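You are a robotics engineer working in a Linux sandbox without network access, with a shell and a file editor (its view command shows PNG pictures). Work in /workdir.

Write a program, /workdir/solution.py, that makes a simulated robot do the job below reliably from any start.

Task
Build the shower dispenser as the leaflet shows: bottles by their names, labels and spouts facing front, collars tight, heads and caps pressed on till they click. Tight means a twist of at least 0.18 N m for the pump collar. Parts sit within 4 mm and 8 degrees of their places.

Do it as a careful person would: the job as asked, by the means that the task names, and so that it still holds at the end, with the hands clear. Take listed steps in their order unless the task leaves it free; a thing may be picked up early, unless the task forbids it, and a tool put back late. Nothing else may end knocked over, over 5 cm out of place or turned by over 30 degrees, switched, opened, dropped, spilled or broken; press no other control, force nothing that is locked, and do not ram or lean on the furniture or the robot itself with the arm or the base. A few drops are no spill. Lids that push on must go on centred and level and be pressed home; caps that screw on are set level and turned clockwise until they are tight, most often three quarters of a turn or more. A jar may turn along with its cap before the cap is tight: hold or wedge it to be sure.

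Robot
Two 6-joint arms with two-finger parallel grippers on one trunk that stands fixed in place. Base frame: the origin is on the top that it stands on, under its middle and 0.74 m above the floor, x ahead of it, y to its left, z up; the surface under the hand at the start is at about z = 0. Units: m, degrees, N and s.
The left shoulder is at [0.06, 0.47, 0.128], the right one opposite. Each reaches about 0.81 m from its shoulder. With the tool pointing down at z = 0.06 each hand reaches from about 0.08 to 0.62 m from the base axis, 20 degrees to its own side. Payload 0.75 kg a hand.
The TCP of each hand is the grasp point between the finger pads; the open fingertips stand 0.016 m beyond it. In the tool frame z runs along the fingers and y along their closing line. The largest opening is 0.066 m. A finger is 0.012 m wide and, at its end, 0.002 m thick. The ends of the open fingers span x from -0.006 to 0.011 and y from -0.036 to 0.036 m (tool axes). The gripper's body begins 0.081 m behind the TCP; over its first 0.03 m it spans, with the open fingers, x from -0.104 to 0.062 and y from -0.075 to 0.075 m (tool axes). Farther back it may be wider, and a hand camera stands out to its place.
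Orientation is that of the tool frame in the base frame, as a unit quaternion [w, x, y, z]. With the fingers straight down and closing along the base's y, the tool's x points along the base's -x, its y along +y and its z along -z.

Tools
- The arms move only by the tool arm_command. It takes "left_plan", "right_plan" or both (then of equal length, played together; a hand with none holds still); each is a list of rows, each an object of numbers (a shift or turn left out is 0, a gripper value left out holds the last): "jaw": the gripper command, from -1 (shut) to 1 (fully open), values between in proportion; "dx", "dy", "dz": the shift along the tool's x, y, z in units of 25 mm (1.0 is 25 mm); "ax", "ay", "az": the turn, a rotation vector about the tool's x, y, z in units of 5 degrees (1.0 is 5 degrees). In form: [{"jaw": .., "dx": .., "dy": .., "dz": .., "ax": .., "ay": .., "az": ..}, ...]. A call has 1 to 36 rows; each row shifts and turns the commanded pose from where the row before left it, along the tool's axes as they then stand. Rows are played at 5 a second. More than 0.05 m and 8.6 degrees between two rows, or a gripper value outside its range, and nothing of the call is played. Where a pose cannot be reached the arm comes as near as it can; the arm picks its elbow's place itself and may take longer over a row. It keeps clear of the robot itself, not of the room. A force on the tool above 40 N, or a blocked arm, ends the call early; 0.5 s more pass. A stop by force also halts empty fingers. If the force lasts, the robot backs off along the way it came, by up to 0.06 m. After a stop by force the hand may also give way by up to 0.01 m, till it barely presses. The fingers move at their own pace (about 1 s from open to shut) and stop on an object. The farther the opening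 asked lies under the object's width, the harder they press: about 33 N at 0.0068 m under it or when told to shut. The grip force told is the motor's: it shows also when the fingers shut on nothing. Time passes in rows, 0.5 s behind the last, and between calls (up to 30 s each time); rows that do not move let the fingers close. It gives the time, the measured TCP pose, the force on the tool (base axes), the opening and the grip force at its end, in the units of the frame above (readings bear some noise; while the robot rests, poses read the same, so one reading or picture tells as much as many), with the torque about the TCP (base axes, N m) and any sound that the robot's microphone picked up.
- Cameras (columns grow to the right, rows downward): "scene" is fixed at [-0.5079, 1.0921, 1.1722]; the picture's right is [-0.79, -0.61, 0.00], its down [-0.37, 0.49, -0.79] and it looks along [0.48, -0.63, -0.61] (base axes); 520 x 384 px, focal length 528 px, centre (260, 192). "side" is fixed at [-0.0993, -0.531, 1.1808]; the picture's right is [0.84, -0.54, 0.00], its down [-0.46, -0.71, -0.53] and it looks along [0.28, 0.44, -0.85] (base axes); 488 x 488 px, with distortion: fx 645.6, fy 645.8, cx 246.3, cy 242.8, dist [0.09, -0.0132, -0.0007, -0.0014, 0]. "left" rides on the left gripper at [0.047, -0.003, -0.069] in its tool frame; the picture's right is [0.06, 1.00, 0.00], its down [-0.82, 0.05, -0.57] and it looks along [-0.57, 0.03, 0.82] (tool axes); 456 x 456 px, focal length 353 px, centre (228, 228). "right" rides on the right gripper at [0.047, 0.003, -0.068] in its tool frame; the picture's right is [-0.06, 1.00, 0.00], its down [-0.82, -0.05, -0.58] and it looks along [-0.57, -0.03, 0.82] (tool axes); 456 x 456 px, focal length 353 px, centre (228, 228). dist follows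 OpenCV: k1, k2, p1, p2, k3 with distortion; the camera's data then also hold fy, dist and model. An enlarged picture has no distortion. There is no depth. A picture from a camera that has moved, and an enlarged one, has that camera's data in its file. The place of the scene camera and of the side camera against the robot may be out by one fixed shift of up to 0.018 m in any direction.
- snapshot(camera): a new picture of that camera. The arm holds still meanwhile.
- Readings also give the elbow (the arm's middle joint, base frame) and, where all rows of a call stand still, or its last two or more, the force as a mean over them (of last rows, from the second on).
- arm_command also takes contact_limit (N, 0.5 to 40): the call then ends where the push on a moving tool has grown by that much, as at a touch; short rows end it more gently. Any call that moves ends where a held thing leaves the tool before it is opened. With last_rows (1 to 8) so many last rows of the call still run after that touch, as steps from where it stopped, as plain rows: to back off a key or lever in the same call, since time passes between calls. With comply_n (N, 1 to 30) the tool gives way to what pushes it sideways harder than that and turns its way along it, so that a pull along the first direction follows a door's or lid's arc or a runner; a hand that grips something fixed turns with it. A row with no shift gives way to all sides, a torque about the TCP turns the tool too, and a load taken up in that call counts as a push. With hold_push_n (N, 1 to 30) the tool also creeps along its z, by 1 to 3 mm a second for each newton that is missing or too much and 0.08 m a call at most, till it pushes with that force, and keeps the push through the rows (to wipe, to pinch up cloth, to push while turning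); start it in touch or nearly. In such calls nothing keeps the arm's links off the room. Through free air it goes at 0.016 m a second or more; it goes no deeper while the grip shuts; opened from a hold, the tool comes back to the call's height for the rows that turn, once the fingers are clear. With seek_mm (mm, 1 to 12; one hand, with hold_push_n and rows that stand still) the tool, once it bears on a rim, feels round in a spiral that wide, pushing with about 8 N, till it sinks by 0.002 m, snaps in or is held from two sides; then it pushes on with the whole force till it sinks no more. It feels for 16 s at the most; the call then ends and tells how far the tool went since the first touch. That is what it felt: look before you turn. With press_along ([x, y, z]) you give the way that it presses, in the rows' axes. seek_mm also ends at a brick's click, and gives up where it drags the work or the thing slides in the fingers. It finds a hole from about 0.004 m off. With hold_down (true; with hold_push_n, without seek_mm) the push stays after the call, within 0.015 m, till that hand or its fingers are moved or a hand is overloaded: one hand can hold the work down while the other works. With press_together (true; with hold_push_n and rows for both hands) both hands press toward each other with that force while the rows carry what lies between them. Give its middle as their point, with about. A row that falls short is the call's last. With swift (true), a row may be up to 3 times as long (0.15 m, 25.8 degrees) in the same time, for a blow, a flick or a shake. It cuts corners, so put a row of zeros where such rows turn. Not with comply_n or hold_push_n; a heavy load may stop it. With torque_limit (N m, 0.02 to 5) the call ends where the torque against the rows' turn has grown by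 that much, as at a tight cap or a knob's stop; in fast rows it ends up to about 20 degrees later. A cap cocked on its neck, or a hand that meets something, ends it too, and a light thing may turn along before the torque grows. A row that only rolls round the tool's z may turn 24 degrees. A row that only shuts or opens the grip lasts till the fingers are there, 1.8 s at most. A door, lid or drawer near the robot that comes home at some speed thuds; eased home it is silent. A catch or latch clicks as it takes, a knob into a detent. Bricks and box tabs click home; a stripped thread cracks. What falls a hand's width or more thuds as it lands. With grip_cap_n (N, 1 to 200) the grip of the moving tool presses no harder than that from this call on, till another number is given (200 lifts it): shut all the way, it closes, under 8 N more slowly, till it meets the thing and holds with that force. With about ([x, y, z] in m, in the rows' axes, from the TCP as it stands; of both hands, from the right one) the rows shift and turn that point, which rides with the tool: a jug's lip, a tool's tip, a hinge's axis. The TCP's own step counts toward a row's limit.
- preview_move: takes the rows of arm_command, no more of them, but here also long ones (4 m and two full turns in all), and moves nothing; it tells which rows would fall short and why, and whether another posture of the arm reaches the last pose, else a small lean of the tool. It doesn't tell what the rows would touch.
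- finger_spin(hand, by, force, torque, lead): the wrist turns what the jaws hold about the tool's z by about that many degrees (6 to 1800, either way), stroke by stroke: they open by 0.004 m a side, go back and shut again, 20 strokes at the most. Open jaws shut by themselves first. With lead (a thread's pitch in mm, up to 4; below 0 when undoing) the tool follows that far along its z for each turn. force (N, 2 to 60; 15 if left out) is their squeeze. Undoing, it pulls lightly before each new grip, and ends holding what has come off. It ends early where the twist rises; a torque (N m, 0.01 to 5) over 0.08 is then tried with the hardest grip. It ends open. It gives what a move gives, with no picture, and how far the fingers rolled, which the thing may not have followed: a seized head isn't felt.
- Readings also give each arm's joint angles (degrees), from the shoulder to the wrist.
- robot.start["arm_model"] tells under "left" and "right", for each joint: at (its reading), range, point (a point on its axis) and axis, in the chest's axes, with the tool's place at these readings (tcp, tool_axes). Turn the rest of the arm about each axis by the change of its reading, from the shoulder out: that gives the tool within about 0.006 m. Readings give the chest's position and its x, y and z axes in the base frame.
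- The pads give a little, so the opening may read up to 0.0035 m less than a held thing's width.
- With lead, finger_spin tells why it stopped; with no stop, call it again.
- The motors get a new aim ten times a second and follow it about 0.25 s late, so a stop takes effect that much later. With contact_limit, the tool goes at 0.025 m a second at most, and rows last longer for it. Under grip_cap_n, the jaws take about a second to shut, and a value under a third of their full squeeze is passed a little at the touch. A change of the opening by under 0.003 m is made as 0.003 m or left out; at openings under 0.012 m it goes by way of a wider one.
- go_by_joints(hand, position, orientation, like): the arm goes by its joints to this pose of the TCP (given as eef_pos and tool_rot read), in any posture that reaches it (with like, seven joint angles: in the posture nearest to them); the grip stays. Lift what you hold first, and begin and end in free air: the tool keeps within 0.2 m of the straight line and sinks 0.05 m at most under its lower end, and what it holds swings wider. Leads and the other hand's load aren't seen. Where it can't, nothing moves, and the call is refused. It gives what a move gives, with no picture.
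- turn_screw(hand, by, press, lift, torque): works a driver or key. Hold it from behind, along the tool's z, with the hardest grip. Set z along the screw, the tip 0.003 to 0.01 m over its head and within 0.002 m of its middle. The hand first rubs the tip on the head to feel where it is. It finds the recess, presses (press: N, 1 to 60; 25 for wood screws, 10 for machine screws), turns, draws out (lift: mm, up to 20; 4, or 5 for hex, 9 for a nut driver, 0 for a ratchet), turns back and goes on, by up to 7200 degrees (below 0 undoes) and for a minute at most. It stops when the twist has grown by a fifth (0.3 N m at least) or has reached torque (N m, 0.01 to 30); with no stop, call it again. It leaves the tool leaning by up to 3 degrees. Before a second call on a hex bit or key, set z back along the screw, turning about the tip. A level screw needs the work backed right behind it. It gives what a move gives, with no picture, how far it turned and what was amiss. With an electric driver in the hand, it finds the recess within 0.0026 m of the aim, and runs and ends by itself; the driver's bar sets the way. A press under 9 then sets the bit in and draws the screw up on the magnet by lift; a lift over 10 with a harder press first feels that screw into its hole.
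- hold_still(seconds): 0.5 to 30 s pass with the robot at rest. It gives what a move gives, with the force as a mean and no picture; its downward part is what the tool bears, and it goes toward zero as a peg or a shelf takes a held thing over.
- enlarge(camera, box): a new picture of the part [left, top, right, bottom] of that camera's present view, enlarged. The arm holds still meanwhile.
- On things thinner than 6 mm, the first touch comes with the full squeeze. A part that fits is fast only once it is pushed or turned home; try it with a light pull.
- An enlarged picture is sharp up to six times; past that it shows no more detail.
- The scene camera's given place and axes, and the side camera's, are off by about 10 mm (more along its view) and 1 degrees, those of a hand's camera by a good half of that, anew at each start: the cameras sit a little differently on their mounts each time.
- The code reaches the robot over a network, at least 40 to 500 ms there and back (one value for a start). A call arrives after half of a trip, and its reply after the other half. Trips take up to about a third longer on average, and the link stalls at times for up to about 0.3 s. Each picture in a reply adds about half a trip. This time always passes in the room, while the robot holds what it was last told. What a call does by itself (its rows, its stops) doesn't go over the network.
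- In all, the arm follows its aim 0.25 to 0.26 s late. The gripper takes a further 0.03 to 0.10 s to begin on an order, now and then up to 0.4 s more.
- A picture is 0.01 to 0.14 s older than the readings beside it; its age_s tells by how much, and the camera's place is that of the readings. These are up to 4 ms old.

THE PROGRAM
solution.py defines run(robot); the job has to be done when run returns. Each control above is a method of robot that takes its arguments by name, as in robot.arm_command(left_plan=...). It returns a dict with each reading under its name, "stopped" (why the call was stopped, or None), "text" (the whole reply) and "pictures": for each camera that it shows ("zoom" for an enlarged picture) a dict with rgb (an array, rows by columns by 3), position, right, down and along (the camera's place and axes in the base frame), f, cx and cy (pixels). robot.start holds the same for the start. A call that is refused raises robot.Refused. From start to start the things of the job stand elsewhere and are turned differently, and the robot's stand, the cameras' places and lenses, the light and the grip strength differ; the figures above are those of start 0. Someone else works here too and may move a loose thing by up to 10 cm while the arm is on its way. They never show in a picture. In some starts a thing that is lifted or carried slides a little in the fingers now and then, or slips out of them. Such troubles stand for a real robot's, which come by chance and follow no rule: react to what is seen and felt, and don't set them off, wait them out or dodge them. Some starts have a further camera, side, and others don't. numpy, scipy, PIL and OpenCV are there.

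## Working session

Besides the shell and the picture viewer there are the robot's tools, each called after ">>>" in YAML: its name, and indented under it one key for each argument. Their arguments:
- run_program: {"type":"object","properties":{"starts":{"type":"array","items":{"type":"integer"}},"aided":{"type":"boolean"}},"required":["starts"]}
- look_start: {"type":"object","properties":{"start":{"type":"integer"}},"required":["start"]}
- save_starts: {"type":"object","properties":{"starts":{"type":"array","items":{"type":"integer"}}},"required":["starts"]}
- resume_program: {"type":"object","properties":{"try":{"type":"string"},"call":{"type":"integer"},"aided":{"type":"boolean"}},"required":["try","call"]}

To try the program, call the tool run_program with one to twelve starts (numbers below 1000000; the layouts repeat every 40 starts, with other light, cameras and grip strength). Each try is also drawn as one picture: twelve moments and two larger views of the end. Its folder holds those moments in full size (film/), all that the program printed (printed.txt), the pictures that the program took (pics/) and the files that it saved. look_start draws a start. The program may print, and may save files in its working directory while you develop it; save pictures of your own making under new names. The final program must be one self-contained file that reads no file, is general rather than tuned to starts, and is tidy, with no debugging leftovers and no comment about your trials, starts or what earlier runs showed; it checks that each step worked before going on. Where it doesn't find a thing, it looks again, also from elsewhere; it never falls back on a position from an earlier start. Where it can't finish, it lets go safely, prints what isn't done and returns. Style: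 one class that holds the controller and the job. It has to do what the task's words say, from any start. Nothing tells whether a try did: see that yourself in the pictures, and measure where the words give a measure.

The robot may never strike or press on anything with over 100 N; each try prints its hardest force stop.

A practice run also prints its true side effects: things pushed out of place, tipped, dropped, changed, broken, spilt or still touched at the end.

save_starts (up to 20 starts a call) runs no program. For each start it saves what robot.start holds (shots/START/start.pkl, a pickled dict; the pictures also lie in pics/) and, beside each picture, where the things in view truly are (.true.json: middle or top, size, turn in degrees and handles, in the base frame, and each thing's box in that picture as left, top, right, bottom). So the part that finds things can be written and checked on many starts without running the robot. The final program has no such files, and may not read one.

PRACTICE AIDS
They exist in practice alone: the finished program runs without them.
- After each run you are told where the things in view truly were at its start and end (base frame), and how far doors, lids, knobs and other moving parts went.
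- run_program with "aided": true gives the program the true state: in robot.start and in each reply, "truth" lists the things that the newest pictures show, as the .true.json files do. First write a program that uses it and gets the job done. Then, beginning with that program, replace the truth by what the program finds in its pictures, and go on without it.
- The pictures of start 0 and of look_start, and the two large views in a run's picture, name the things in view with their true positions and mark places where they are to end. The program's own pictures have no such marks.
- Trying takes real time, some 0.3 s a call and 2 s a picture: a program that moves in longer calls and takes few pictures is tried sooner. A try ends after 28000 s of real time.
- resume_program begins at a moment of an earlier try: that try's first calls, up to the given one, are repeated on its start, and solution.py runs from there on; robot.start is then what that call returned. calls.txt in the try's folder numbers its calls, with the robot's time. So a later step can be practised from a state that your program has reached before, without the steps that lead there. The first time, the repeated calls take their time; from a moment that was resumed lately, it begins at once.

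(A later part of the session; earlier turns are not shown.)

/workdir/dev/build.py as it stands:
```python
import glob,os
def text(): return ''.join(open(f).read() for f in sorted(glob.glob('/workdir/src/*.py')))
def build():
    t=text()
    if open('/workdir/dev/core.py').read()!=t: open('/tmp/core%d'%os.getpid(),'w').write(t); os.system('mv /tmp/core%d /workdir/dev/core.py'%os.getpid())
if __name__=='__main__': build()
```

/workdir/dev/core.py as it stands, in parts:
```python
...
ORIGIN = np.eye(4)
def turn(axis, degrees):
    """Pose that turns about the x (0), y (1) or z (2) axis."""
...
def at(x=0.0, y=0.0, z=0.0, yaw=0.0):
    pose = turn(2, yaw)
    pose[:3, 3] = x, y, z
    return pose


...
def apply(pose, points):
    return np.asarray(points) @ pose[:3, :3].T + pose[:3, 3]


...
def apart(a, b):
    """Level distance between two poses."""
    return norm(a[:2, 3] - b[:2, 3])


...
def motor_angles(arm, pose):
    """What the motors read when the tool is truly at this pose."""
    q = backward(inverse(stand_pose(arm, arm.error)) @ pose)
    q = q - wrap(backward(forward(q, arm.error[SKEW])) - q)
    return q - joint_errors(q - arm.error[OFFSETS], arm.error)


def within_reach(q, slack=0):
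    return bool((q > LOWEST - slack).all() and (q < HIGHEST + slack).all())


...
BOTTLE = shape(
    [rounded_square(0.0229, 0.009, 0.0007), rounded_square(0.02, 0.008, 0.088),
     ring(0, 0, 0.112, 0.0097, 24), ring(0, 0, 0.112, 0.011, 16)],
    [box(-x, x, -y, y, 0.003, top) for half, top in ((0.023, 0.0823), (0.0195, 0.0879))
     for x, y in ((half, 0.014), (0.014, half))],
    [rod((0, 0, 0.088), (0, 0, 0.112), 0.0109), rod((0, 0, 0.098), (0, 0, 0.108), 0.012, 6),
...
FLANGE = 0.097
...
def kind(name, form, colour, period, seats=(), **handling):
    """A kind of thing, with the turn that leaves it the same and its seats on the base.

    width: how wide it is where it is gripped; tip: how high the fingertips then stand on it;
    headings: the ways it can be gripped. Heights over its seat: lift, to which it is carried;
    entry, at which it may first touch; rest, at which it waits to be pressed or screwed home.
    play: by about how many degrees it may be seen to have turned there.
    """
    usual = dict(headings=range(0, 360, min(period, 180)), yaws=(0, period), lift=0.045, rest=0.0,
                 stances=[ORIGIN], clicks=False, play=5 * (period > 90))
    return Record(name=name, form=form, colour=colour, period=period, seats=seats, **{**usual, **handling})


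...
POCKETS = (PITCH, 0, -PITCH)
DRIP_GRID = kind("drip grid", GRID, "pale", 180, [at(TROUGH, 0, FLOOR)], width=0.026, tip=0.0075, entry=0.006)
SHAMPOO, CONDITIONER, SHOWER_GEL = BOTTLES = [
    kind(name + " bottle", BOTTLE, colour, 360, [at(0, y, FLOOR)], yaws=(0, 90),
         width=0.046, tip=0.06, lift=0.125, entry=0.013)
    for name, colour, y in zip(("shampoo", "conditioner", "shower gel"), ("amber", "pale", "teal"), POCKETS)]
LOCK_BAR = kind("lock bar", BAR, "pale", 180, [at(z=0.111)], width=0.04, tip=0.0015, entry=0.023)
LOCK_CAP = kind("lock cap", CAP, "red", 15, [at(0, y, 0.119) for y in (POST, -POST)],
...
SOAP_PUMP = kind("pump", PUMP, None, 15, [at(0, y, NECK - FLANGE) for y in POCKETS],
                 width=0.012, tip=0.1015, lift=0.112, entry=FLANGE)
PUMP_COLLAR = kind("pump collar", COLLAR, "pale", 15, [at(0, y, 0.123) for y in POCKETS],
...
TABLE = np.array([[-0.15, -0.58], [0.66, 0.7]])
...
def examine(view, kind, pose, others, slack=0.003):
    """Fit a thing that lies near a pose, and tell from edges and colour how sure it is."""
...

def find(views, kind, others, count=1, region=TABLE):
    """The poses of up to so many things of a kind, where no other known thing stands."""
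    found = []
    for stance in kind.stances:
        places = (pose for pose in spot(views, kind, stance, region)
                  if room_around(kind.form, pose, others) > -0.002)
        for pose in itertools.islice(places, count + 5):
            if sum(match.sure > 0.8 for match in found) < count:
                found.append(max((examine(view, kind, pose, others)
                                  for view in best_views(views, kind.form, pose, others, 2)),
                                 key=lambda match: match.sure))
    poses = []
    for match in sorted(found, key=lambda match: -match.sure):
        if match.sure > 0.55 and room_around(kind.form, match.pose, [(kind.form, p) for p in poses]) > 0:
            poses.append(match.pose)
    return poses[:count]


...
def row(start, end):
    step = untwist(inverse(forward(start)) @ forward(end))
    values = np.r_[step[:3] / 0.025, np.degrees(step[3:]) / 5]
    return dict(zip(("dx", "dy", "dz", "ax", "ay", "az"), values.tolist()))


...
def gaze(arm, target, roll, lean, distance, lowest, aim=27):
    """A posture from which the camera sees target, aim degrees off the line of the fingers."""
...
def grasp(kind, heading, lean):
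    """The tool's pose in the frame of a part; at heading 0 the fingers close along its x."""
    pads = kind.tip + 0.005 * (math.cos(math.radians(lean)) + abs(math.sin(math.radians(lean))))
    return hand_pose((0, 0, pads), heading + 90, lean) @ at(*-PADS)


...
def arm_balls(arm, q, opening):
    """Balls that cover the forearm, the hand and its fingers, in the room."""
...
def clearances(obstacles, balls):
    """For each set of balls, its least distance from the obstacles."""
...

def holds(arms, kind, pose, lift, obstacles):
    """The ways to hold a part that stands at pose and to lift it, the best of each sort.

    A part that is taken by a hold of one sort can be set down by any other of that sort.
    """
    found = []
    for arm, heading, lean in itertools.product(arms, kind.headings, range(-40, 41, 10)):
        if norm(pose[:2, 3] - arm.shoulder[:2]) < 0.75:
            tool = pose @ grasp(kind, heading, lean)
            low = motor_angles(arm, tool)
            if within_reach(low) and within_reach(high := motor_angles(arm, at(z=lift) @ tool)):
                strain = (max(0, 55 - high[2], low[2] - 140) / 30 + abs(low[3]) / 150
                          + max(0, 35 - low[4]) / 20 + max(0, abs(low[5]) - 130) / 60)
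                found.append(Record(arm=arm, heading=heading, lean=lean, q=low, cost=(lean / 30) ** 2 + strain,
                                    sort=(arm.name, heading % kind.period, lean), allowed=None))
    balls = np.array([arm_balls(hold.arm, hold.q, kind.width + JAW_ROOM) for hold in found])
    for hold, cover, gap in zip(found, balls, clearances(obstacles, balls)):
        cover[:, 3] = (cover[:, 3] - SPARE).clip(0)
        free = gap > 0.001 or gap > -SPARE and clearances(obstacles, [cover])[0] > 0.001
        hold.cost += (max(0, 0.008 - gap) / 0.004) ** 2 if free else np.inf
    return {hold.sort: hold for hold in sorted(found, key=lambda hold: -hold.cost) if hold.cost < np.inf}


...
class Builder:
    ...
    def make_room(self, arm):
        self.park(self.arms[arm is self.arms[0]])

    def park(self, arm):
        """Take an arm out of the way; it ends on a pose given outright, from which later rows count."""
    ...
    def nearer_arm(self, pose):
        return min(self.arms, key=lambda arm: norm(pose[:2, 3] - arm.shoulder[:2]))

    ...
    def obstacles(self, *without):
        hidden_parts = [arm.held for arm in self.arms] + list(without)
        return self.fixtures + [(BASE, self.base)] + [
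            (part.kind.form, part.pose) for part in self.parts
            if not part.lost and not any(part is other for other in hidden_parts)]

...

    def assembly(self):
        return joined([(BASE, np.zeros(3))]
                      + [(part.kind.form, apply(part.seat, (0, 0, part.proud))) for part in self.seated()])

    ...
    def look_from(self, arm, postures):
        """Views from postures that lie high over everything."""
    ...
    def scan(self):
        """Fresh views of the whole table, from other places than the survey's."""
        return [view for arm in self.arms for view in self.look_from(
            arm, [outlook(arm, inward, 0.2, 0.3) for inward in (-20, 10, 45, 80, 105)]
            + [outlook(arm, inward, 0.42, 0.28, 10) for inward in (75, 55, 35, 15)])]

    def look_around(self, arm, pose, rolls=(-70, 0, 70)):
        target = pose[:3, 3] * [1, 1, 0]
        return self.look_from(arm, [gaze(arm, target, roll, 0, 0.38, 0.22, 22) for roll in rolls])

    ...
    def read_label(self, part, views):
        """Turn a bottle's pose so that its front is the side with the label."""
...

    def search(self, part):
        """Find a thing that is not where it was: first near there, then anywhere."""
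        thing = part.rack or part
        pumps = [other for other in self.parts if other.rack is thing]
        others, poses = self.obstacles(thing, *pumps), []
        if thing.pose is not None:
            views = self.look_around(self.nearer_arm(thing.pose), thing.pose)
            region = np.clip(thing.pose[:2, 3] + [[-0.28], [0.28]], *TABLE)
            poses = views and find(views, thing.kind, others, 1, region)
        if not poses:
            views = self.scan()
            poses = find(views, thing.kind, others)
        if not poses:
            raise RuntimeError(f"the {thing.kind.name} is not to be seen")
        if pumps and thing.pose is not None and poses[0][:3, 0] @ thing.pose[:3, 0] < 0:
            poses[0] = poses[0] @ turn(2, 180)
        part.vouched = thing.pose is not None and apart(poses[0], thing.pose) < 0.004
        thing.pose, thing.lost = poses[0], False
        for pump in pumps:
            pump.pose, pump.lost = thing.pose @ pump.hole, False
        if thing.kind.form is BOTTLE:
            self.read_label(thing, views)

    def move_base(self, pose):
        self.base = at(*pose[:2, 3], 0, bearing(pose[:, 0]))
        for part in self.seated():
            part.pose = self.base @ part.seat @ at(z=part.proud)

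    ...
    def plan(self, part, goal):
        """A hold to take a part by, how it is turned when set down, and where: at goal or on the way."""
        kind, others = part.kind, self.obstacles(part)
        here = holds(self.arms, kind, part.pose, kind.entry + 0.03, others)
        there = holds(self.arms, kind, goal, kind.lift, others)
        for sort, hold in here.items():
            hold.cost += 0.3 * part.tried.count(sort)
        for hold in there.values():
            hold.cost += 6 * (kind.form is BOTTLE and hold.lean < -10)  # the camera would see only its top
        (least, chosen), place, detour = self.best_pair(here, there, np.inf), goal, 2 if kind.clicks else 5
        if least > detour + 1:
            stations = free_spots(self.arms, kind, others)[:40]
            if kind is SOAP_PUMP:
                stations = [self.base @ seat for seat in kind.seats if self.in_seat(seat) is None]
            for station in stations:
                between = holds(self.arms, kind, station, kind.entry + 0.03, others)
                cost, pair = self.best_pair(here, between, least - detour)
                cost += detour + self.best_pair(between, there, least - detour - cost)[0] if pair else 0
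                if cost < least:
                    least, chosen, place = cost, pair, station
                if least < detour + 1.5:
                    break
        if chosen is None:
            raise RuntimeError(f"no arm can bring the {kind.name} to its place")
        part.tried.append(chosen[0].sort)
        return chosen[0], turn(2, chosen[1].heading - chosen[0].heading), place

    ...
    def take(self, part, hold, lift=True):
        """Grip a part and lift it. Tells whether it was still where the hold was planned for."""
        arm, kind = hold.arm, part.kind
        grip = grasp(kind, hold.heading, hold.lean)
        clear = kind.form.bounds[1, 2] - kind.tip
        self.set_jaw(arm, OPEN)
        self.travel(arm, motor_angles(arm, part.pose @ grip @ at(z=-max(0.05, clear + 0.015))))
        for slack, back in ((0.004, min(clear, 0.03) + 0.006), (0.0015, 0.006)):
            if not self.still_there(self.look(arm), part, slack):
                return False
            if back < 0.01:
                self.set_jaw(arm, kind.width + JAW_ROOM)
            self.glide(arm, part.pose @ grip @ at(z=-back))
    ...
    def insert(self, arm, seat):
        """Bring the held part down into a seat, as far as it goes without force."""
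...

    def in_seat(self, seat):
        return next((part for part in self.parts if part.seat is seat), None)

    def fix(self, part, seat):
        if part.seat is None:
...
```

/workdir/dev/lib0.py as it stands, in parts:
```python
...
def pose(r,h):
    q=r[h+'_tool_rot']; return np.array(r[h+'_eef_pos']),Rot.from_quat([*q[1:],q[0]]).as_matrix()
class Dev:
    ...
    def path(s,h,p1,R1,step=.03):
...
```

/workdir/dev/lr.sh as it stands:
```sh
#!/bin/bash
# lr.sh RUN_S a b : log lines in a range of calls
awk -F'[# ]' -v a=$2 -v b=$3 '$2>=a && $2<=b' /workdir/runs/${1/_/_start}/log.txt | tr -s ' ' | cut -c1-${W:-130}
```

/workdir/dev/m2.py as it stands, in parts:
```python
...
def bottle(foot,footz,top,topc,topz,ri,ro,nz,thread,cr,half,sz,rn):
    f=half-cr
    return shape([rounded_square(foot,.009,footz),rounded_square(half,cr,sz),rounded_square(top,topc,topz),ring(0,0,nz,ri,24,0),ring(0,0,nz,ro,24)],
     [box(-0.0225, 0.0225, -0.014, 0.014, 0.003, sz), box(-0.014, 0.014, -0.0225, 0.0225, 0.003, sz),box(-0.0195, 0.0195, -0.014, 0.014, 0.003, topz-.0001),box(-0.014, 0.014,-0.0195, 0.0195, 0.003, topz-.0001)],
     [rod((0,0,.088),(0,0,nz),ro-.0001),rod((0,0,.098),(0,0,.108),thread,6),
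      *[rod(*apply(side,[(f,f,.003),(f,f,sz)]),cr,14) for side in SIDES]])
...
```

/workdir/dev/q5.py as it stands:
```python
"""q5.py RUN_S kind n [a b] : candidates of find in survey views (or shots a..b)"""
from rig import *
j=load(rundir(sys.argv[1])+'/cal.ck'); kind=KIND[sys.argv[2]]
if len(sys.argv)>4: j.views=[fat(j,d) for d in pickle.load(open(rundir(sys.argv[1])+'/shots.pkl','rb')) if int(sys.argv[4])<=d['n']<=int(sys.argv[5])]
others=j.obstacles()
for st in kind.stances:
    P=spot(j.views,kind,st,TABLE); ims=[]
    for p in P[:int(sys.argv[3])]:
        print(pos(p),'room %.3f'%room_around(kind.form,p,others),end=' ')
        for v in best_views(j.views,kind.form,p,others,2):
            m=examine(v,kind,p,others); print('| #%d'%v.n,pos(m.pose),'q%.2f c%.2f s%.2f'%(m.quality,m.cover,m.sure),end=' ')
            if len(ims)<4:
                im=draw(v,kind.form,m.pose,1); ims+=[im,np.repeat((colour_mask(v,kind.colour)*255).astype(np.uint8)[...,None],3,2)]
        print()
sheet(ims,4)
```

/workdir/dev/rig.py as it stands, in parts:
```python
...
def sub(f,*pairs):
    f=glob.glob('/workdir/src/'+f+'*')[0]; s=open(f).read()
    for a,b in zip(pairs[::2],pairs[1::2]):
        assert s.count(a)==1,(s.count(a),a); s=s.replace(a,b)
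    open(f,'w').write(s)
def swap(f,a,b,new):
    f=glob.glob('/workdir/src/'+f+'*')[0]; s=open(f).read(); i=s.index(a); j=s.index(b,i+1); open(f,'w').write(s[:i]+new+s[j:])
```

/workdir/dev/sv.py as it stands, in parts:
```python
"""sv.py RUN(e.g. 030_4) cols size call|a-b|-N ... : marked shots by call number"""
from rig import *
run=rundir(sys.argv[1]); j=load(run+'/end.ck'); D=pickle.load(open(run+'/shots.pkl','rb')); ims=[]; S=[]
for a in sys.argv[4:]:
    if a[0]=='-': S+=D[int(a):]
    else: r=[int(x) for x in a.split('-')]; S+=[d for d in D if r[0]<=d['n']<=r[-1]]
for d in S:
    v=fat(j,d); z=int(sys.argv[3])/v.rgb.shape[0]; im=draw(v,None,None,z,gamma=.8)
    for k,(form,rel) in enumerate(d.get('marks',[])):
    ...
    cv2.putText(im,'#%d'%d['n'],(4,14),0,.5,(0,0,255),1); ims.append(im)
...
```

```bash
cd /workdir/dev && python3 q5.py 038_29 leaflet 14 | cut -c1-150; python3 q5.py 037_20 leaflet 6 | cut -c1-150; cp ../view/a.png ../view/b.png; python3 q5.py 038_24 "pump collar" 10 | cut -c1-150; grep stock ../runs/037_start20/log.txt | cut -c1-100
```

```text
(0.633 0.100 0.000 y-0 t28) room 1.000 | #62 (0.635 0.096 -0.001 y-0 t28) q0.23 c0.11 s0.07 | #20 (0.633 0.100 0.001 y0 t28) q0.24 c0.05 s0.03 
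(0.190 0.282 0.000 y8 t28) room -0.006 | #48 (0.194 0.276 -0.002 y10 t28) q0.46 c-0.08 s0.00 | #8 (0.188 0.282 0.001 y9 t28) q0.42 c0.26 s0.21 
(0.193 0.265 0.000 y8 t28) room -0.006 | #48 (0.194 0.267 -0.000 y9 t28) q0.47 c-0.08 s0.00 | #8 (0.191 0.262 0.001 y9 t28) q0.40 c0.29 s0.23 
(0.188 0.300 0.000 y8 t28) room -0.006 | #48 (0.188 0.302 0.000 y9 t28) q0.49 c0.15 s0.13 | #10 (0.187 0.300 0.000 y9 t28) q0.46 c0.24 s0.21 
(0.170 0.420 0.000 y8 t28) room 0.006 | #10 (0.169 0.417 0.001 y8 t28) q0.45 c0.09 s0.07 | #6 (0.170 0.420 0.000 y9 t28) q0.20 c-0.05 s0.00 
(0.173 0.402 0.000 y8 t28) room 0.006 | #10 (0.171 0.401 0.001 y9 t28) q0.48 c0.18 s0.16 | #58 (0.166 0.402 0.003 y9 t28) q0.43 c0.23 s0.19 
(0.195 0.247 0.000 y8 t28) room -0.006 | #48 (0.196 0.250 -0.000 y9 t28) q0.54 c-0.15 s0.00 | #10 (0.195 0.245 0.000 y8 t28) q0.36 c0.25 s0.19 
(0.175 0.385 0.000 y8 t28) room 0.006 | #10 (0.174 0.385 0.000 y9 t28) q0.45 c0.20 s0.17 | #58 (0.168 0.383 0.004 y9 t28) q0.45 c0.19 s0.16 
(0.183 0.335 0.000 y8 t28) room 0.006 | #10 (0.181 0.336 0.000 y9 t28) q0.50 c0.22 s0.20 | #46 (0.189 0.332 -0.003 y9 t28) q0.46 c0.14 s0.12 
(0.178 0.367 0.000 y8 t28) room 0.006 | #10 (0.177 0.367 0.000 y9 t28) q0.45 c0.21 s0.18 | #58 (0.171 0.366 0.003 y9 t28) q0.47 c0.17 s0.15 
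(0.180 0.352 0.000 y8 t28) room 0.006 | #10 (0.179 0.352 0.001 y9 t28) q0.53 c0.19 s0.18 | #58 (0.173 0.351 0.003 y10 t28) q0.47 c0.14 s0.12 
(0.185 0.317 0.000 y8 t28) room -0.006 | #10 (0.184 0.317 0.000 y9 t28) q0.53 c0.23 s0.21 | #48 (0.186 0.319 0.000 y9 t28) q0.44 c0.12 s0.10 
(0.458 0.102 0.000 y-2 t28) room 1.000 | #56 (0.461 0.104 0.001 y-2 t28) q0.61 c0.79 s0.79 | #30 (0.458 0.103 0.001 y-2 t28) q0.72 c0.92 s0.92 
(0.455 0.035 0.000 y-2 t28) room 1.000 | #62 (0.457 0.035 -0.001 y-2 t28) q0.50 c0.65 s0.58 | #30 (0.456 0.033 -0.000 y-2 t28) q0.49 c0.75 s0.68 
(0.635 -0.100 0.000 y-0 t28) room 1.000 | #30 (0.635 -0.100 -0.000 y0 t28) q0.29 c0.27 s0.19 | #64 (0.628 -0.089 0.001 y-1 t28) q0.40 c0.38 s0.30 
(-0.150 0.230 0.000 y-0 t28) room -0.019 | #12 (-0.153 0.230 0.001 y-1 t28) q0.21 c0.12 s0.07 | #44 (-0.147 0.230 -0.002 y-0 t28) q0.26 c0.19 s0.12 
(0.040 0.260 0.000 y15 t28) room -0.054 | #12 (0.039 0.259 0.001 y16 t28) q0.45 c0.14 s0.12 | #46 (0.043 0.258 -0.001 y16 t28) q0.41 c-0.01 s0.00 
(0.050 0.222 0.000 y15 t28) room -0.041 | #46 (0.052 0.224 -0.001 y16 t28) q0.40 c-0.10 s0.00 | #12 (0.049 0.221 0.001 y16 t28) q0.43 c0.14 s0.11 
(0.030 0.297 0.000 y15 t28) room -0.055 | #12 (0.028 0.297 0.001 y16 t28) q0.47 c0.15 s0.13 | #46 (0.032 0.299 -0.001 y16 t28) q0.50 c-0.03 s0.00 
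(0.035 0.277 0.000 y15 t28) room -0.055 | #12 (0.033 0.278 0.001 y16 t28) q0.46 c0.14 s0.12 | #46 (0.037 0.280 -0.001 y15 t28) q0.38 c-0.01 s0.00 
(0.385 -0.003 0.000 y0 t0) room 0.079 | #26 (0.383 0.000 -0.000 y0 t0) q0.40 c0.62 s0.50 | #57 (0.381 -0.002 -0.000 y0 t0) q0.42 c0.55 s0.45 
(0.313 -0.258 0.000 y0 t0) room 1.000 | #63 (0.311 -0.260 0.000 y-0 t0) q0.46 c0.88 s0.76 | #41 (0.311 -0.260 -0.000 y-0 t0) q0.50 c0.69 s0.62 
(0.313 -0.123 0.000 y0 t0) room 1.000 | #49 (0.310 -0.124 -0.000 y-0 t0) q0.48 c0.78 s0.69 | #63 (0.311 -0.124 -0.000 y-0 t0) q0.52 c0.72 s0.67 
(0.068 0.292 0.000 y0 t0) room 0.059 | #12 (0.057 0.295 -0.000 y0 t0) q0.48 c0.49 s0.43 | #10 (0.071 0.295 -0.000 y-0 t0) q0.38 c0.62 s0.48 
(-0.087 0.332 0.000 y0 t0) room 0.024 | #12 (-0.087 0.331 0.000 y-0 t0) q0.41 c0.68 s0.55 | #59 (-0.085 0.333 -0.001 y0 t0) q0.63 c0.61 s0.61 
(0.223 0.265 0.000 y0 t0) room 0.027 | #24 (0.230 0.270 0.000 y-0 t0) q0.26 c0.63 s0.42 | #29 (0.220 0.265 -0.000 y0 t0) q0.20 c0.47 s0.28 
(0.225 0.482 0.000 y0 t0) room 0.046 | #6 (0.218 0.485 -0.000 y0 t0) q0.26 c0.39 s0.26 | #8 (0.224 0.483 -0.000 y0 t0) q0.21 c0.51 s0.31 
(-0.032 0.317 0.000 y0 t0) room 0.039 | #12 (-0.036 0.319 0.000 y0 t0) q0.49 c0.48 s0.43 | #59 (-0.032 0.317 -0.000 y-0 t0) q0.47 c0.45 s0.39 
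(0.303 0.477 0.000 y0 t0) room 1.000 | #6 (0.302 0.478 -0.000 y0 t0) q0.28 c0.40 s0.28 | #8 (0.300 0.475 -0.000 y-0 t0) q0.23 c0.29 s0.19 
(0.438 0.352 0.000 y0 t0) room 1.000 | #33 (0.434 0.358 -0.000 y0 t0) q0.30 c0.27 s0.19 | #35 (0.436 0.354 -0.000 y0 t0) q0.28 c0.33 s0.22 
#106 stock eaflet(0.531 -0.104 0.001 y2 t28) p rack(0.438 -0.241 -0.000 y19 t0) pump(0.454 -0.288 0.
```

```bash
cd /workdir/dev && python3 q5.py 038_24 "pump collar" 1 >/dev/null;  python3 -c "
import cv2,numpy as np
a=cv2.imread('../view/a.png'); cv2.imwrite('../view/a.png',np.vstack([a[:,:912],a[:,912:]]))"
```

```text
(no output)
```

View /workdir/view/a.png

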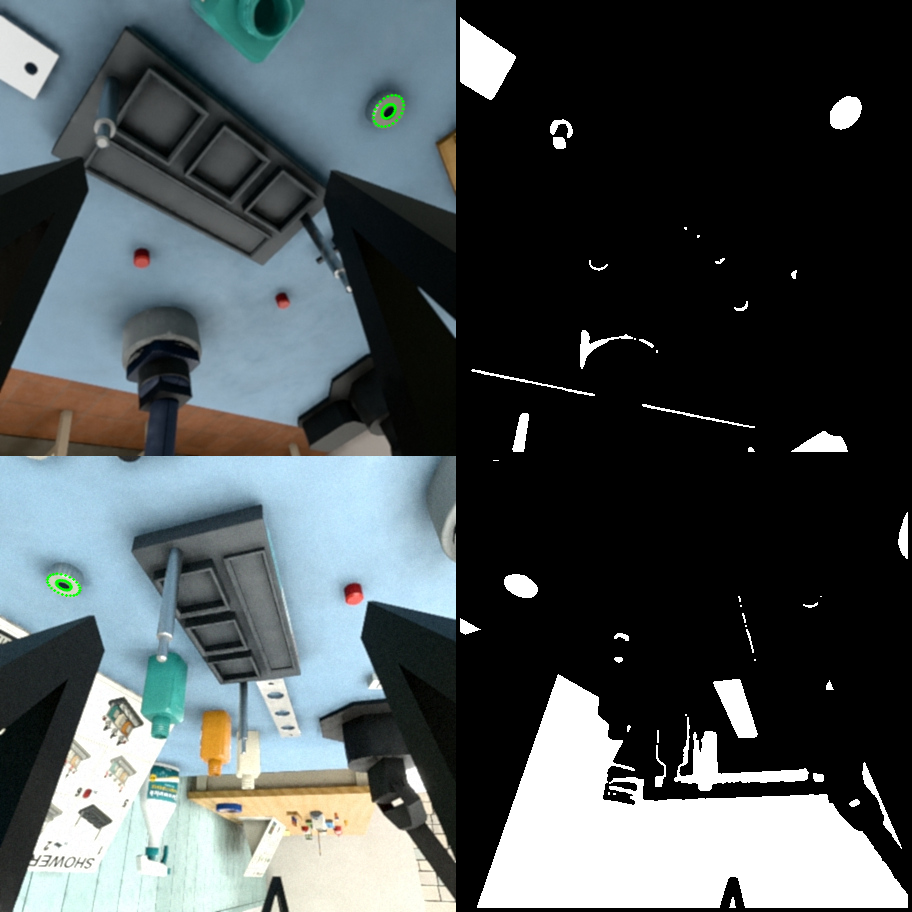

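```bash
cd /workdir; sed -n 112,122p runs/038_start24/calls.txt | cut -c1-150; cat > solution.py <<'E'
import sys; sys.path.insert(0,'/workdir/dev')
import rig
from rig import *
def then(j):
    p=[p for p in j.parts if p.kind is DRIP_GRID][0]; arm=j.arms[0]; j.park(arm); j.make_room(arm); seen=set()
    def prev(q):
        way=np.linspace(arm.command,q,9)
        t=j.robot.preview_move(left_plan=[row(*s) for s in zip(way,way[1:])])['text']
        if 'last pose' in t and len(seen)<4: seen.add(t); print(q.round(),t[:600])
        return 'last pose' not in t
    for roll in (0,-10,10):
      for off in (-.06,0,.06):
        for h in (0,180):
            line=[]
            for lean in range(-40,41,20):
                tool=p.pose@at(y=off)@turn(1,roll)@grasp(DRIP_GRID,h,lean); q=motor_angles(arm,tool)
                gap=clearances(j.obstacles(p),[arm_balls(arm,q,.042)])[0]
                line.append('%s%3.0f/%3.0f'%('R' if not within_reach(q) else 'Y' if prev(q) else 'n',q[2],min(gap*1e3,99)))
            print(roll,off,h,*line,sep='  ')
def run(robot): rig.run(robot,('038_24',117),then)
E
```

```text
112 224.1 s preview_move
113 224.5 s preview_move
114 224.9 s preview_move
115 227.8 s arm_command
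116 228.8 s go_by_joints
117 229.0 s preview_move
118 229.3 s preview_move
119 229.5 s preview_move
120 229.8 s preview_move
121 230.0 s preview_move
122 230.2 s preview_move
```

>>> resume_program:
  try: "038_start24"
  call: 117

```text
start 24: the program ran to its end; ended at 249 s after 80 calls; force stops 0; side effects: none; picture: runs/039_start24/film.png
truly, at the start (base frame, m): lock bar middle [0.222, 0.376, 0.004], turned -91.0 degrees; drip grid middle [-0.012, 0.314, 0.007], turned 166.0 degrees; shampoo dispenser bottle middle [0.343, 0.373, 0.056], turned 90.0 degrees; soap pump middle [0.427, -0.13, 0.074], turned -102.0 degrees; conditioner dispenser bottle middle [0.312, 0.483, 0.056], turned -110.0 degrees; soap pump middle [0.417, -0.179, 0.074], turned -102.0 degrees; shower gel dispenser bottle middle [0.35, 0.177, 0.056], turned -180.0 degrees; soap pump middle [0.407, -0.228, 0.074], turned -102.0 degrees; pump collar middle [0.378, 0.0, 0.008], turned -108.0 degrees; pump head middle [0.234, -0.095, 0.009], turned -103.0 degrees; pump collar middle [0.307, -0.122, 0.008], turned -120.0 degrees; pump head middle [0.218, -0.165, 0.009], turned -62.0 degrees; pump collar middle [0.307, -0.259, 0.008], turned -61.0 degrees; pump head middle [0.195, -0.232, 0.009], turned -8.0 degrees; lock cap middle [0.103, 0.095, 0.008], turned -107.0 degrees; lock cap middle [0.132, -0.108, 0.008], turned -173.0 degrees
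truly, at the end (base frame, m): lock bar middle [0.222, 0.376, 0.004], turned -91.0 degrees; drip grid middle [-0.012, 0.314, 0.007], turned 166.0 degrees; shampoo dispenser bottle middle [0.343, 0.373, 0.056], turned 90.0 degrees; soap pump middle [0.427, -0.13, 0.074], turned -102.0 degrees; conditioner dispenser bottle middle [0.312, 0.483, 0.056], turned -110.0 degrees; soap pump middle [0.417, -0.179, 0.074], turned -102.0 degrees; shower gel dispenser bottle middle [0.35, 0.177, 0.056], turned -180.0 degrees; soap pump middle [0.407, -0.228, 0.074], turned -102.0 degrees; pump collar middle [0.378, 0.0, 0.008], turned -108.0 degrees; pump head middle [0.234, -0.095, 0.009], turned -103.0 degrees; pump collar middle [0.307, -0.122, 0.008], turned -120.0 degrees; pump head middle [0.218, -0.165, 0.009], turned -62.0 degrees; pump collar middle [0.307, -0.259, 0.008], turned -61.0 degrees; pump head middle [0.195, -0.232, 0.009], turned -8.0 degrees; lock cap middle [0.103, 0.095, 0.008], turned -107.0 degrees; lock cap middle [0.132, -0.108, 0.008], turned -173.0 degrees
[-137.   -3.  152.   38.   62.   32.] left hand would fall short: row 8 (row 8: the arm would meet the robot's body; short by 0.028 m and 19.0 degrees; no clear posture reaches the last pose from here; it does with the tool turned by [11.0, -3.0, 10.0] degrees about the base axes)
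[-119.  -16.  154.   26.   51.   60.] left hand would fall short: row 8 (row 8: the arm would meet the robot's body; short by 0.018 m and 10.0 degrees; no clear posture reaches the last pose from here; it does with the tool turned by [13.0, -4.0, 5.0] degrees about the base axes)
[-95. -20. 154.   0.  47. 102.] left hand would fall short: row 8 (row 8: the arm would meet the robot's body; short by 0.016 m and 9.0 degrees; no clear posture reaches the last pose from here; it does with the tool turned by [14.0, -4.0, 0.0] degrees about the base axes)
0  -0.06  0  n152/ -6  n154/  6  n154/  9  Y150/ 19  Y145/ 33
[-93. -20. 154.   0.  47. -76.] left hand would fall short: row 8 (row 8: the arm would meet the robot's body; short by 0.018 m and 0.0 degrees; no clear posture reaches the last pose from here; it does with the tool turned by [13.0, 7.0, 0.0] degrees about the base axes)
0  -0.06  180  Y144/ 17  Y150/ 23  n154/ 10  n154/  8  n152/ -2
0  0  0  n145/-14  n150/ -9  n154/ -3  n154/  2  n152/  6
0  0  180  n152/  7  n154/  3  n154/ -2  n150/ -7  Y145/-12
0  0.06  0  R135/-28  n143/-23  Y150/-17  n155/-13  n157/ -9
0  0.06  180  n157/ -7  n155/-12  Y151/-16  n144/-21  R136/-27
-10  -0.06  0  n147/  5  Y148/ 19  Y147/ 25  Y144/ 31  Y140/ 40
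-10  -0.06  180  Y140/ 11  Y144/ 34  Y147/ 26  Y148/ 21  n147/  9
-10  0  0  Y140/ -4  Y144/  4  Y147/ 10  Y148/ 15  Y147/ 17
-10  0  180  Y147/ 18  Y148/ 16  Y147/ 12  Y144/  6  Y140/ -1
-10  0.06  0  R131/-18  Y138/-10  Y144/ -3  Y148/  1  n151/  2
-10  0.06  180  n151/  3  Y149/  1  Y144/ -2  Y138/ -7  R132/-16
10  -0.06  0  n157/-18  n161/-12  n161/-11  n156/  4  R149/ 26
10  -0.06  180  n148/ 15  n155/  7  n160/-10  n161/-12  n157/-13
10  0  0  R149/-25  n156/-20  n160/-16  n161/-13  n157/ -5
10  0  180  n156/ -2  n161/-12  n161/-14  n156/-19  R149/-22
10  0.06  0  R139/-38  R148/-31  n156/-27  n162/-25  n162/-19
10  0.06  180  n162/-18  n162/-23  n157/-27  R149/-29  R140/-37
DONE
```

```bash
cd /workdir/dev && python3 - <<'E'
from rig import *
sub('24','''    headings: the ways it can be gripped. Heights over its seat: lift, to which it is carried;
    entry, at which it may first touch; rest, at which it waits to be pressed or screwed home.
    play: by about how many degrees it may be seen to have turned there.
''','''    headings: the ways it can be gripped; makeshifts: changes to those grips that will do to move it
    to a handier place. Heights over its seat: lift, to which it is carried; entry, at which it may
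    first touch; rest, at which it waits to be pressed or screwed home. play: by about how many
    degrees it may be seen to have turned there.
''','stances=[ORIGIN], clicks','stances=[ORIGIN], makeshifts=[], clicks',
'''width=0.026, tip=0.0075, entry=0.006)''','''width=0.026, tip=0.0075, entry=0.006,
                 makeshifts=[at(0, y, 0.009) @ turn(1, cant) @ at(z=-0.009)
                             for y in (0, -0.06, 0.06) for cant in (-13, 13)])''',
'''lift=0.125, entry=0.013)''','''lift=0.125, entry=0.013, makeshifts=[turn(2, 90)])''',
'''tip=0.0015, entry=0.023)''','''tip=0.0015, entry=0.023,
                makeshifts=[at(y=y) for y in (-0.09, -0.045, 0.045, 0.09)])''')
swap('37','def holds(','    balls = np.array([arm_balls(hold','''def holds(arms, kind, pose, lift, obstacles, makeshifts=()):
    """The ways to hold a part that stands at pose and to lift it, the best of each sort.

    A part that is taken by a hold of one sort can be set down by any other of that sort.
    """
    found = []
    near = [arm for arm in arms if norm(pose[:2, 3] - arm.shoulder[:2]) < 0.75]
    for arm, heading, lean, (variant, change) in itertools.product(
            near, kind.headings, range(-40, 41, 10), enumerate([ORIGIN, *makeshifts])):
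        grip = change @ grasp(kind, heading, lean)
        low = motor_angles(arm, pose @ grip)
        if within_reach(low) and within_reach(high := motor_angles(arm, at(z=lift) @ pose @ grip)):
            cost = ((lean / 30) ** 2 + 2 * bool(variant) + 20 * abs(change[1, 3])
                    + max(0, 55 - high[2], low[2] - 140) / 30 + abs(low[3]) / 150
                    + max(0, 35 - low[4]) / 20 + max(0, abs(low[5]) - 130) / 60)
            found.append(Record(arm=arm, heading=heading, lean=lean, grip=grip, q=low, cost=cost,
                                sort=(arm.name, heading % kind.period, lean, variant), allowed=None))
''')
sub('40','here = holds(self.arms, kind, part.pose, kind.entry + 0.03, others)','here = holds(self.arms, kind, part.pose, kind.entry + 0.03, others, kind.makeshifts)',
'between = holds(self.arms, kind, station, kind.entry + 0.03, others)','between = holds(self.arms, kind, station, kind.entry + 0.03, others, kind.makeshifts)',
'''        arm, kind = hold.arm, part.kind
        grip = grasp(kind, hold.heading, hold.lean)
''','''        arm, kind, grip = hold.arm, part.kind, hold.grip
''')
sub('32','def find(views, kind, others, count=1, region=TABLE):','def find(views, kind, others, count=1, region=TABLE, least=0.55):','count + 5)','count + 11)','match.sure > 0.55 and','match.sure > least and')
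E
python3 lint.py | tail -1
```

```text
lines 1871 long [(1646, 116), (1748, 117), (1781, 118)]
```

```bash
cd /workdir/dev && python3 - <<'E'
from rig import *
swap('40','    def search(self, part):','    def move_base','''    def places_to_look(self, kind, last, others):
        """Views and the region to search in them: near a thing's last place, then everywhere,
        then close to what looks most like it."""
        def near(pose, reach):
            region = np.clip(pose[:2, 3] + [[-reach], [reach]], *TABLE)
            return self.look_around(self.nearer_arm(pose), pose), region

        if last is not None:
            yield near(last, 0.28)
        views = self.scan()
        yield views, TABLE
        for pose in find(views, kind, others, 3, least=0.25):
            yield near(pose, 0.15)

    def hangs_somewhere(self, pump):
        """Whether a pump that has left the fingers hangs in its rack or in a bottle."""
        hole = pump.home.pose @ pump.hole
        for pose in sorted([hole, *self.free_seats(SOAP_PUMP)], key=lambda pose: apart(pose, pump.pose)):
            arm = self.nearer_arm(pose)
            for view in self.look_from(arm, [gaze(arm, apply(pose, (0, 0, FLANGE)), 0, 0, 0.18, 0.22)]):
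                if examine(view, SOAP_PUMP, pose, self.obstacles(pump)).sure > 0.7:
                    pump.pose, pump.rack, pump.lost = pose, pump.home if pose is hole else None, False
                    return True
        return False

    def search(self, part):
        """Find a thing that is not where it was."""
        thing = part.rack or part
        if thing.kind is SOAP_PUMP and self.hangs_somewhere(thing):
            return
        pumps = [other for other in self.parts if other.rack is thing]
        others = self.obstacles(thing, *pumps)
        for views, region in self.places_to_look(thing.kind, thing.pose, others):
            if poses := views and find(views, thing.kind, others, 1, region):
                break
        else:
            raise RuntimeError(f"the {thing.kind.name} is not to be seen")
        if pumps and thing.pose is not None and poses[0][:3, 0] @ thing.pose[:3, 0] < 0:
            poses[0] = poses[0] @ turn(2, 180)
        part.vouched = thing.pose is not None and apart(poses[0], thing.pose) < 0.004
        thing.pose, thing.lost = poses[0], False
        for pump in pumps:
            pump.pose, pump.lost = thing.pose @ pump.hole, False
        if thing.kind.form is BOTTLE:
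            self.read_label(thing, views)

''')
sub('40','[self.base @ seat for seat in kind.seats if self.in_seat(seat) is None]','self.free_seats(kind)',
'''    def in_seat(self, seat):
        return next((part for part in self.parts if part.seat is seat), None)

''','','''    def assembly(self):''','''    def free_seats(self, kind):
        return [self.base @ seat for seat in kind.seats if not any(part.seat is seat for part in self.parts)]

    def assembly(self):''')
sub('24','lift=0.112, entry=FLANGE)','lift=0.112, entry=FLANGE, stances=[])')
E
python3 lint.py | tail -1; ./lr.sh 038_25 1085 1145 | head -60; ./lr.sh 038_25 1203 1270
```

```text
lines 1894 long [(1672, 116), (1774, 117), (1807, 118)]
#1085 still_there examine [-0.1 0.4 0.3 -0. 0. -0.4] q0.81 n62 c0.90
#1090 take refit [-0.6 0.6 0.2 -0. -0. 5.2] q0.80 n36 
#1095 grip [ 0.2 -0.3 -0.8 0. 0.1 -0.1] q0.81 w0.0198 
#1096 sight_dispenser fit [ 0.5 -0.2 -0.3 0.1 0.1 -0.1] q0.83 n281 
#1099 grip [ 0.4 -0.1 -0.8 0. 0.1 -0.1] q0.86 w0.0198 
#1099 aim refit [0. 0. 0. 0. 0. 0.] q0.00 n0 
#1110 lower [ 0.3 -0.3 14.2] -> [ 1.5 2.8 9.5 1. -0.8 0.3] BLOCKED
#1112 grip [ 0.6 0. -0.4 0. 0.1 -0.3] q0.85 w0.0195 
#1112 aim refit [0. 0. 0. 0. 0. 0.] q0.00 n0 
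#1120 lower [ 0.5 0. 14.2] -> [ 0.7 1.9 9.8 0.9 -0.7 0.1] BLOCKED
#1122 grip [-0.3 -0.1 -0.7 0. 0.1 -0.2] q0.94 w0.0195 
#1122 aim refit [0. 0. 0. 0. 0. 0.] q0.00 n0 
#1129 lower [-0. 0.5 15.1] -> [ 1.9 2.2 9.8 0.7 -0.6 0.3] BLOCKED
#1131 grip [ 0.1 -0. -0.3 0. 0. 0.2] q0.94 w0.0195 
#1132 sight_dispenser fit [-0.2 0.3 -0.4 0.1 0.1 -0. ] q0.74 n258 
#1135 grip [ 0.2 0.2 -0.4 0. 0. -0.1] q0.94 w0.0195 
#1135 aim refit [0. 0. 0. 0. 0. 0.] q0.00 n0 
#1141 lower [-0.4 -0. 14.9] -> [ 0.4 1.6 12.1 0.7 -0.4 0.4] BLOCKED
#1143 grip [ 0.2 0. 0.1 0. 0. -0.1] q0.94 w0.0195 
#1143 aim refit [0. 0. 0. 0. 0. 0.] q0.00 n0 
#1208 plan right 90 0 0.49 [ 62 -19 154 2 44 17] 
#1211 still_there examine [ 1. -0.2 -0.5 -0. 0. 0.5] q0.93 n71 c0.98
#1213 still_there examine [-0.1 0.1 -0.3 -0. 0. -0.1] q0.94 n71 c1.00
#1221 take refit [ 0.3 0.5 0.2 -0. -0. -0.4] q0.98 n55 
#1225 grip [ 0.6 -0.7 -0.2 -0. 0.1 0.1] q0.98 w0.0201 
#1226 sight_dispenser fit [ 0.3 0.1 -0.1 0.1 -0.2 -0. ] q0.79 n442 
#1229 grip [-0.1 0.1 -0.3 0. -0. -0.1] q0.94 w0.0201 
#1229 aim refit [-1.1 -0.3 0. 0. -0. -0. ] q0.63 n41 
#1239 lower [ 0.2 0.1 15.1] -> [ 1.3 1.2 5.2 0.6 -0.4 0. ] 
#1244 sight_dispenser fit [-0.2 -0.1 -0.1 0.1 -0.2 0. ] q0.80 n435 
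#1244 sits refit [-0. 0.4 -0.3 0.6 -0.4 0.1] q0.90 n70 
#1248 sight_dispenser fit [-0.4 -0.7 -0.3 -0. -0. -0. ] q0.74 n241 
#1248 revisit refit [-0.3 0.3 0.5 0.2 -0.1 -0.1] q0.78 n66 
#1248 contrast 0.97
#1252 lower [-0.2 -0.5 5.1] -> [ 0.1 -0.1 1.1 -0.1 0.1 -0. ] 
#1260 HEARD snap arm_command
#1260 push 8 [-0.6 -0.6 -4.9 -0.6 0.1 -0.2] [1.9, 1.9, 20.9]
#1266 sight_dispenser fit [-0.2 0.1 -0.4 0. -0. 0.1] q0.71 n230 
#1266 revisit refit [-0.5 0.2 0.7 1.7 -1.1 -0.7] q0.78 n65 
#1266 contrast 0.98
#1268 DONE
#1269 VERDICT 16 seen, worst 1.1 mm 5 deg; OK
#1269 real 2483 cpu 103
```

```bash
cd /workdir/dev && grep -E "plan|INSTALL" ../runs/038_start25/log.txt | tail -6; python3 sv.py 038_25 3 456 1095 1099 1135 1229 1248 1266; cat t2.py; python3 t2.py 038_25 head 1240 1270
```

```text
#934  plan right 300 10 0.15 [ 76   7 125  -6  38  36] 
#991 INSTALL pump head 0.00 t1759
#995  plan right 60 0 0.01 [ 79   0 134   2  44 -98] 
#1054 INSTALL pump head -0.07 t1863
#1080  plan right 120 -30 1.30 [  0  -2 145  19  63  20] 
#1208  plan right 90 0 0.49 [ 62 -19 154   2  44  17] 
"""t2.py RUN name a b : held part, estimate against truth"""
from rig import *
run=rundir(sys.argv[1]); j=load(run+'/end.ck'); D=pickle.load(open(run+'/shots.pkl','rb'))
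for d in D:
    if int(sys.argv[3])<=d['n']<=int(sys.argv[4]):
        T=[t for t in d['truth'] if sys.argv[2] in t['name']]; k=TRUE[T[0]['name']]
        m=[r for f,r in d.get('marks',[]) if np.allclose(f.bounds,k.form.bounds,atol=.0012)]
        if m:
            v=fat(j,d); P=v.pose@m[-1]; c=apply(P,k.form.bounds.mean(0)); t=min(T,key=lambda t:norm(c-t['centre']))
            print(d['n'],'true',t['centre'],t['yaw'],'tilt',t['tilt'],'| est-true',((c-t['centre'])*1e3).round(1),'yaw %.1f'%(bearing(P[:,0])-90),'axis',(P[:2,2]*57.3).round(1))
1244 true [0.285, -0.122, 0.167] -90.0 tilt 1 | est-true [ 0.2  1.4 -0.7] yaw -90.0 axis [-0.6 -0.7]
1248 true [0.285, -0.122, 0.167] -90.0 tilt 1 | est-true [0.  1.1 0.5] yaw -90.3 axis [-0.1 -0.2]
1266 true [0.285, -0.122, 0.162] -90.0 tilt 5 | est-true [-0.4  1.   0.4] yaw -90.7 axis [-1.1 -1.7]
```

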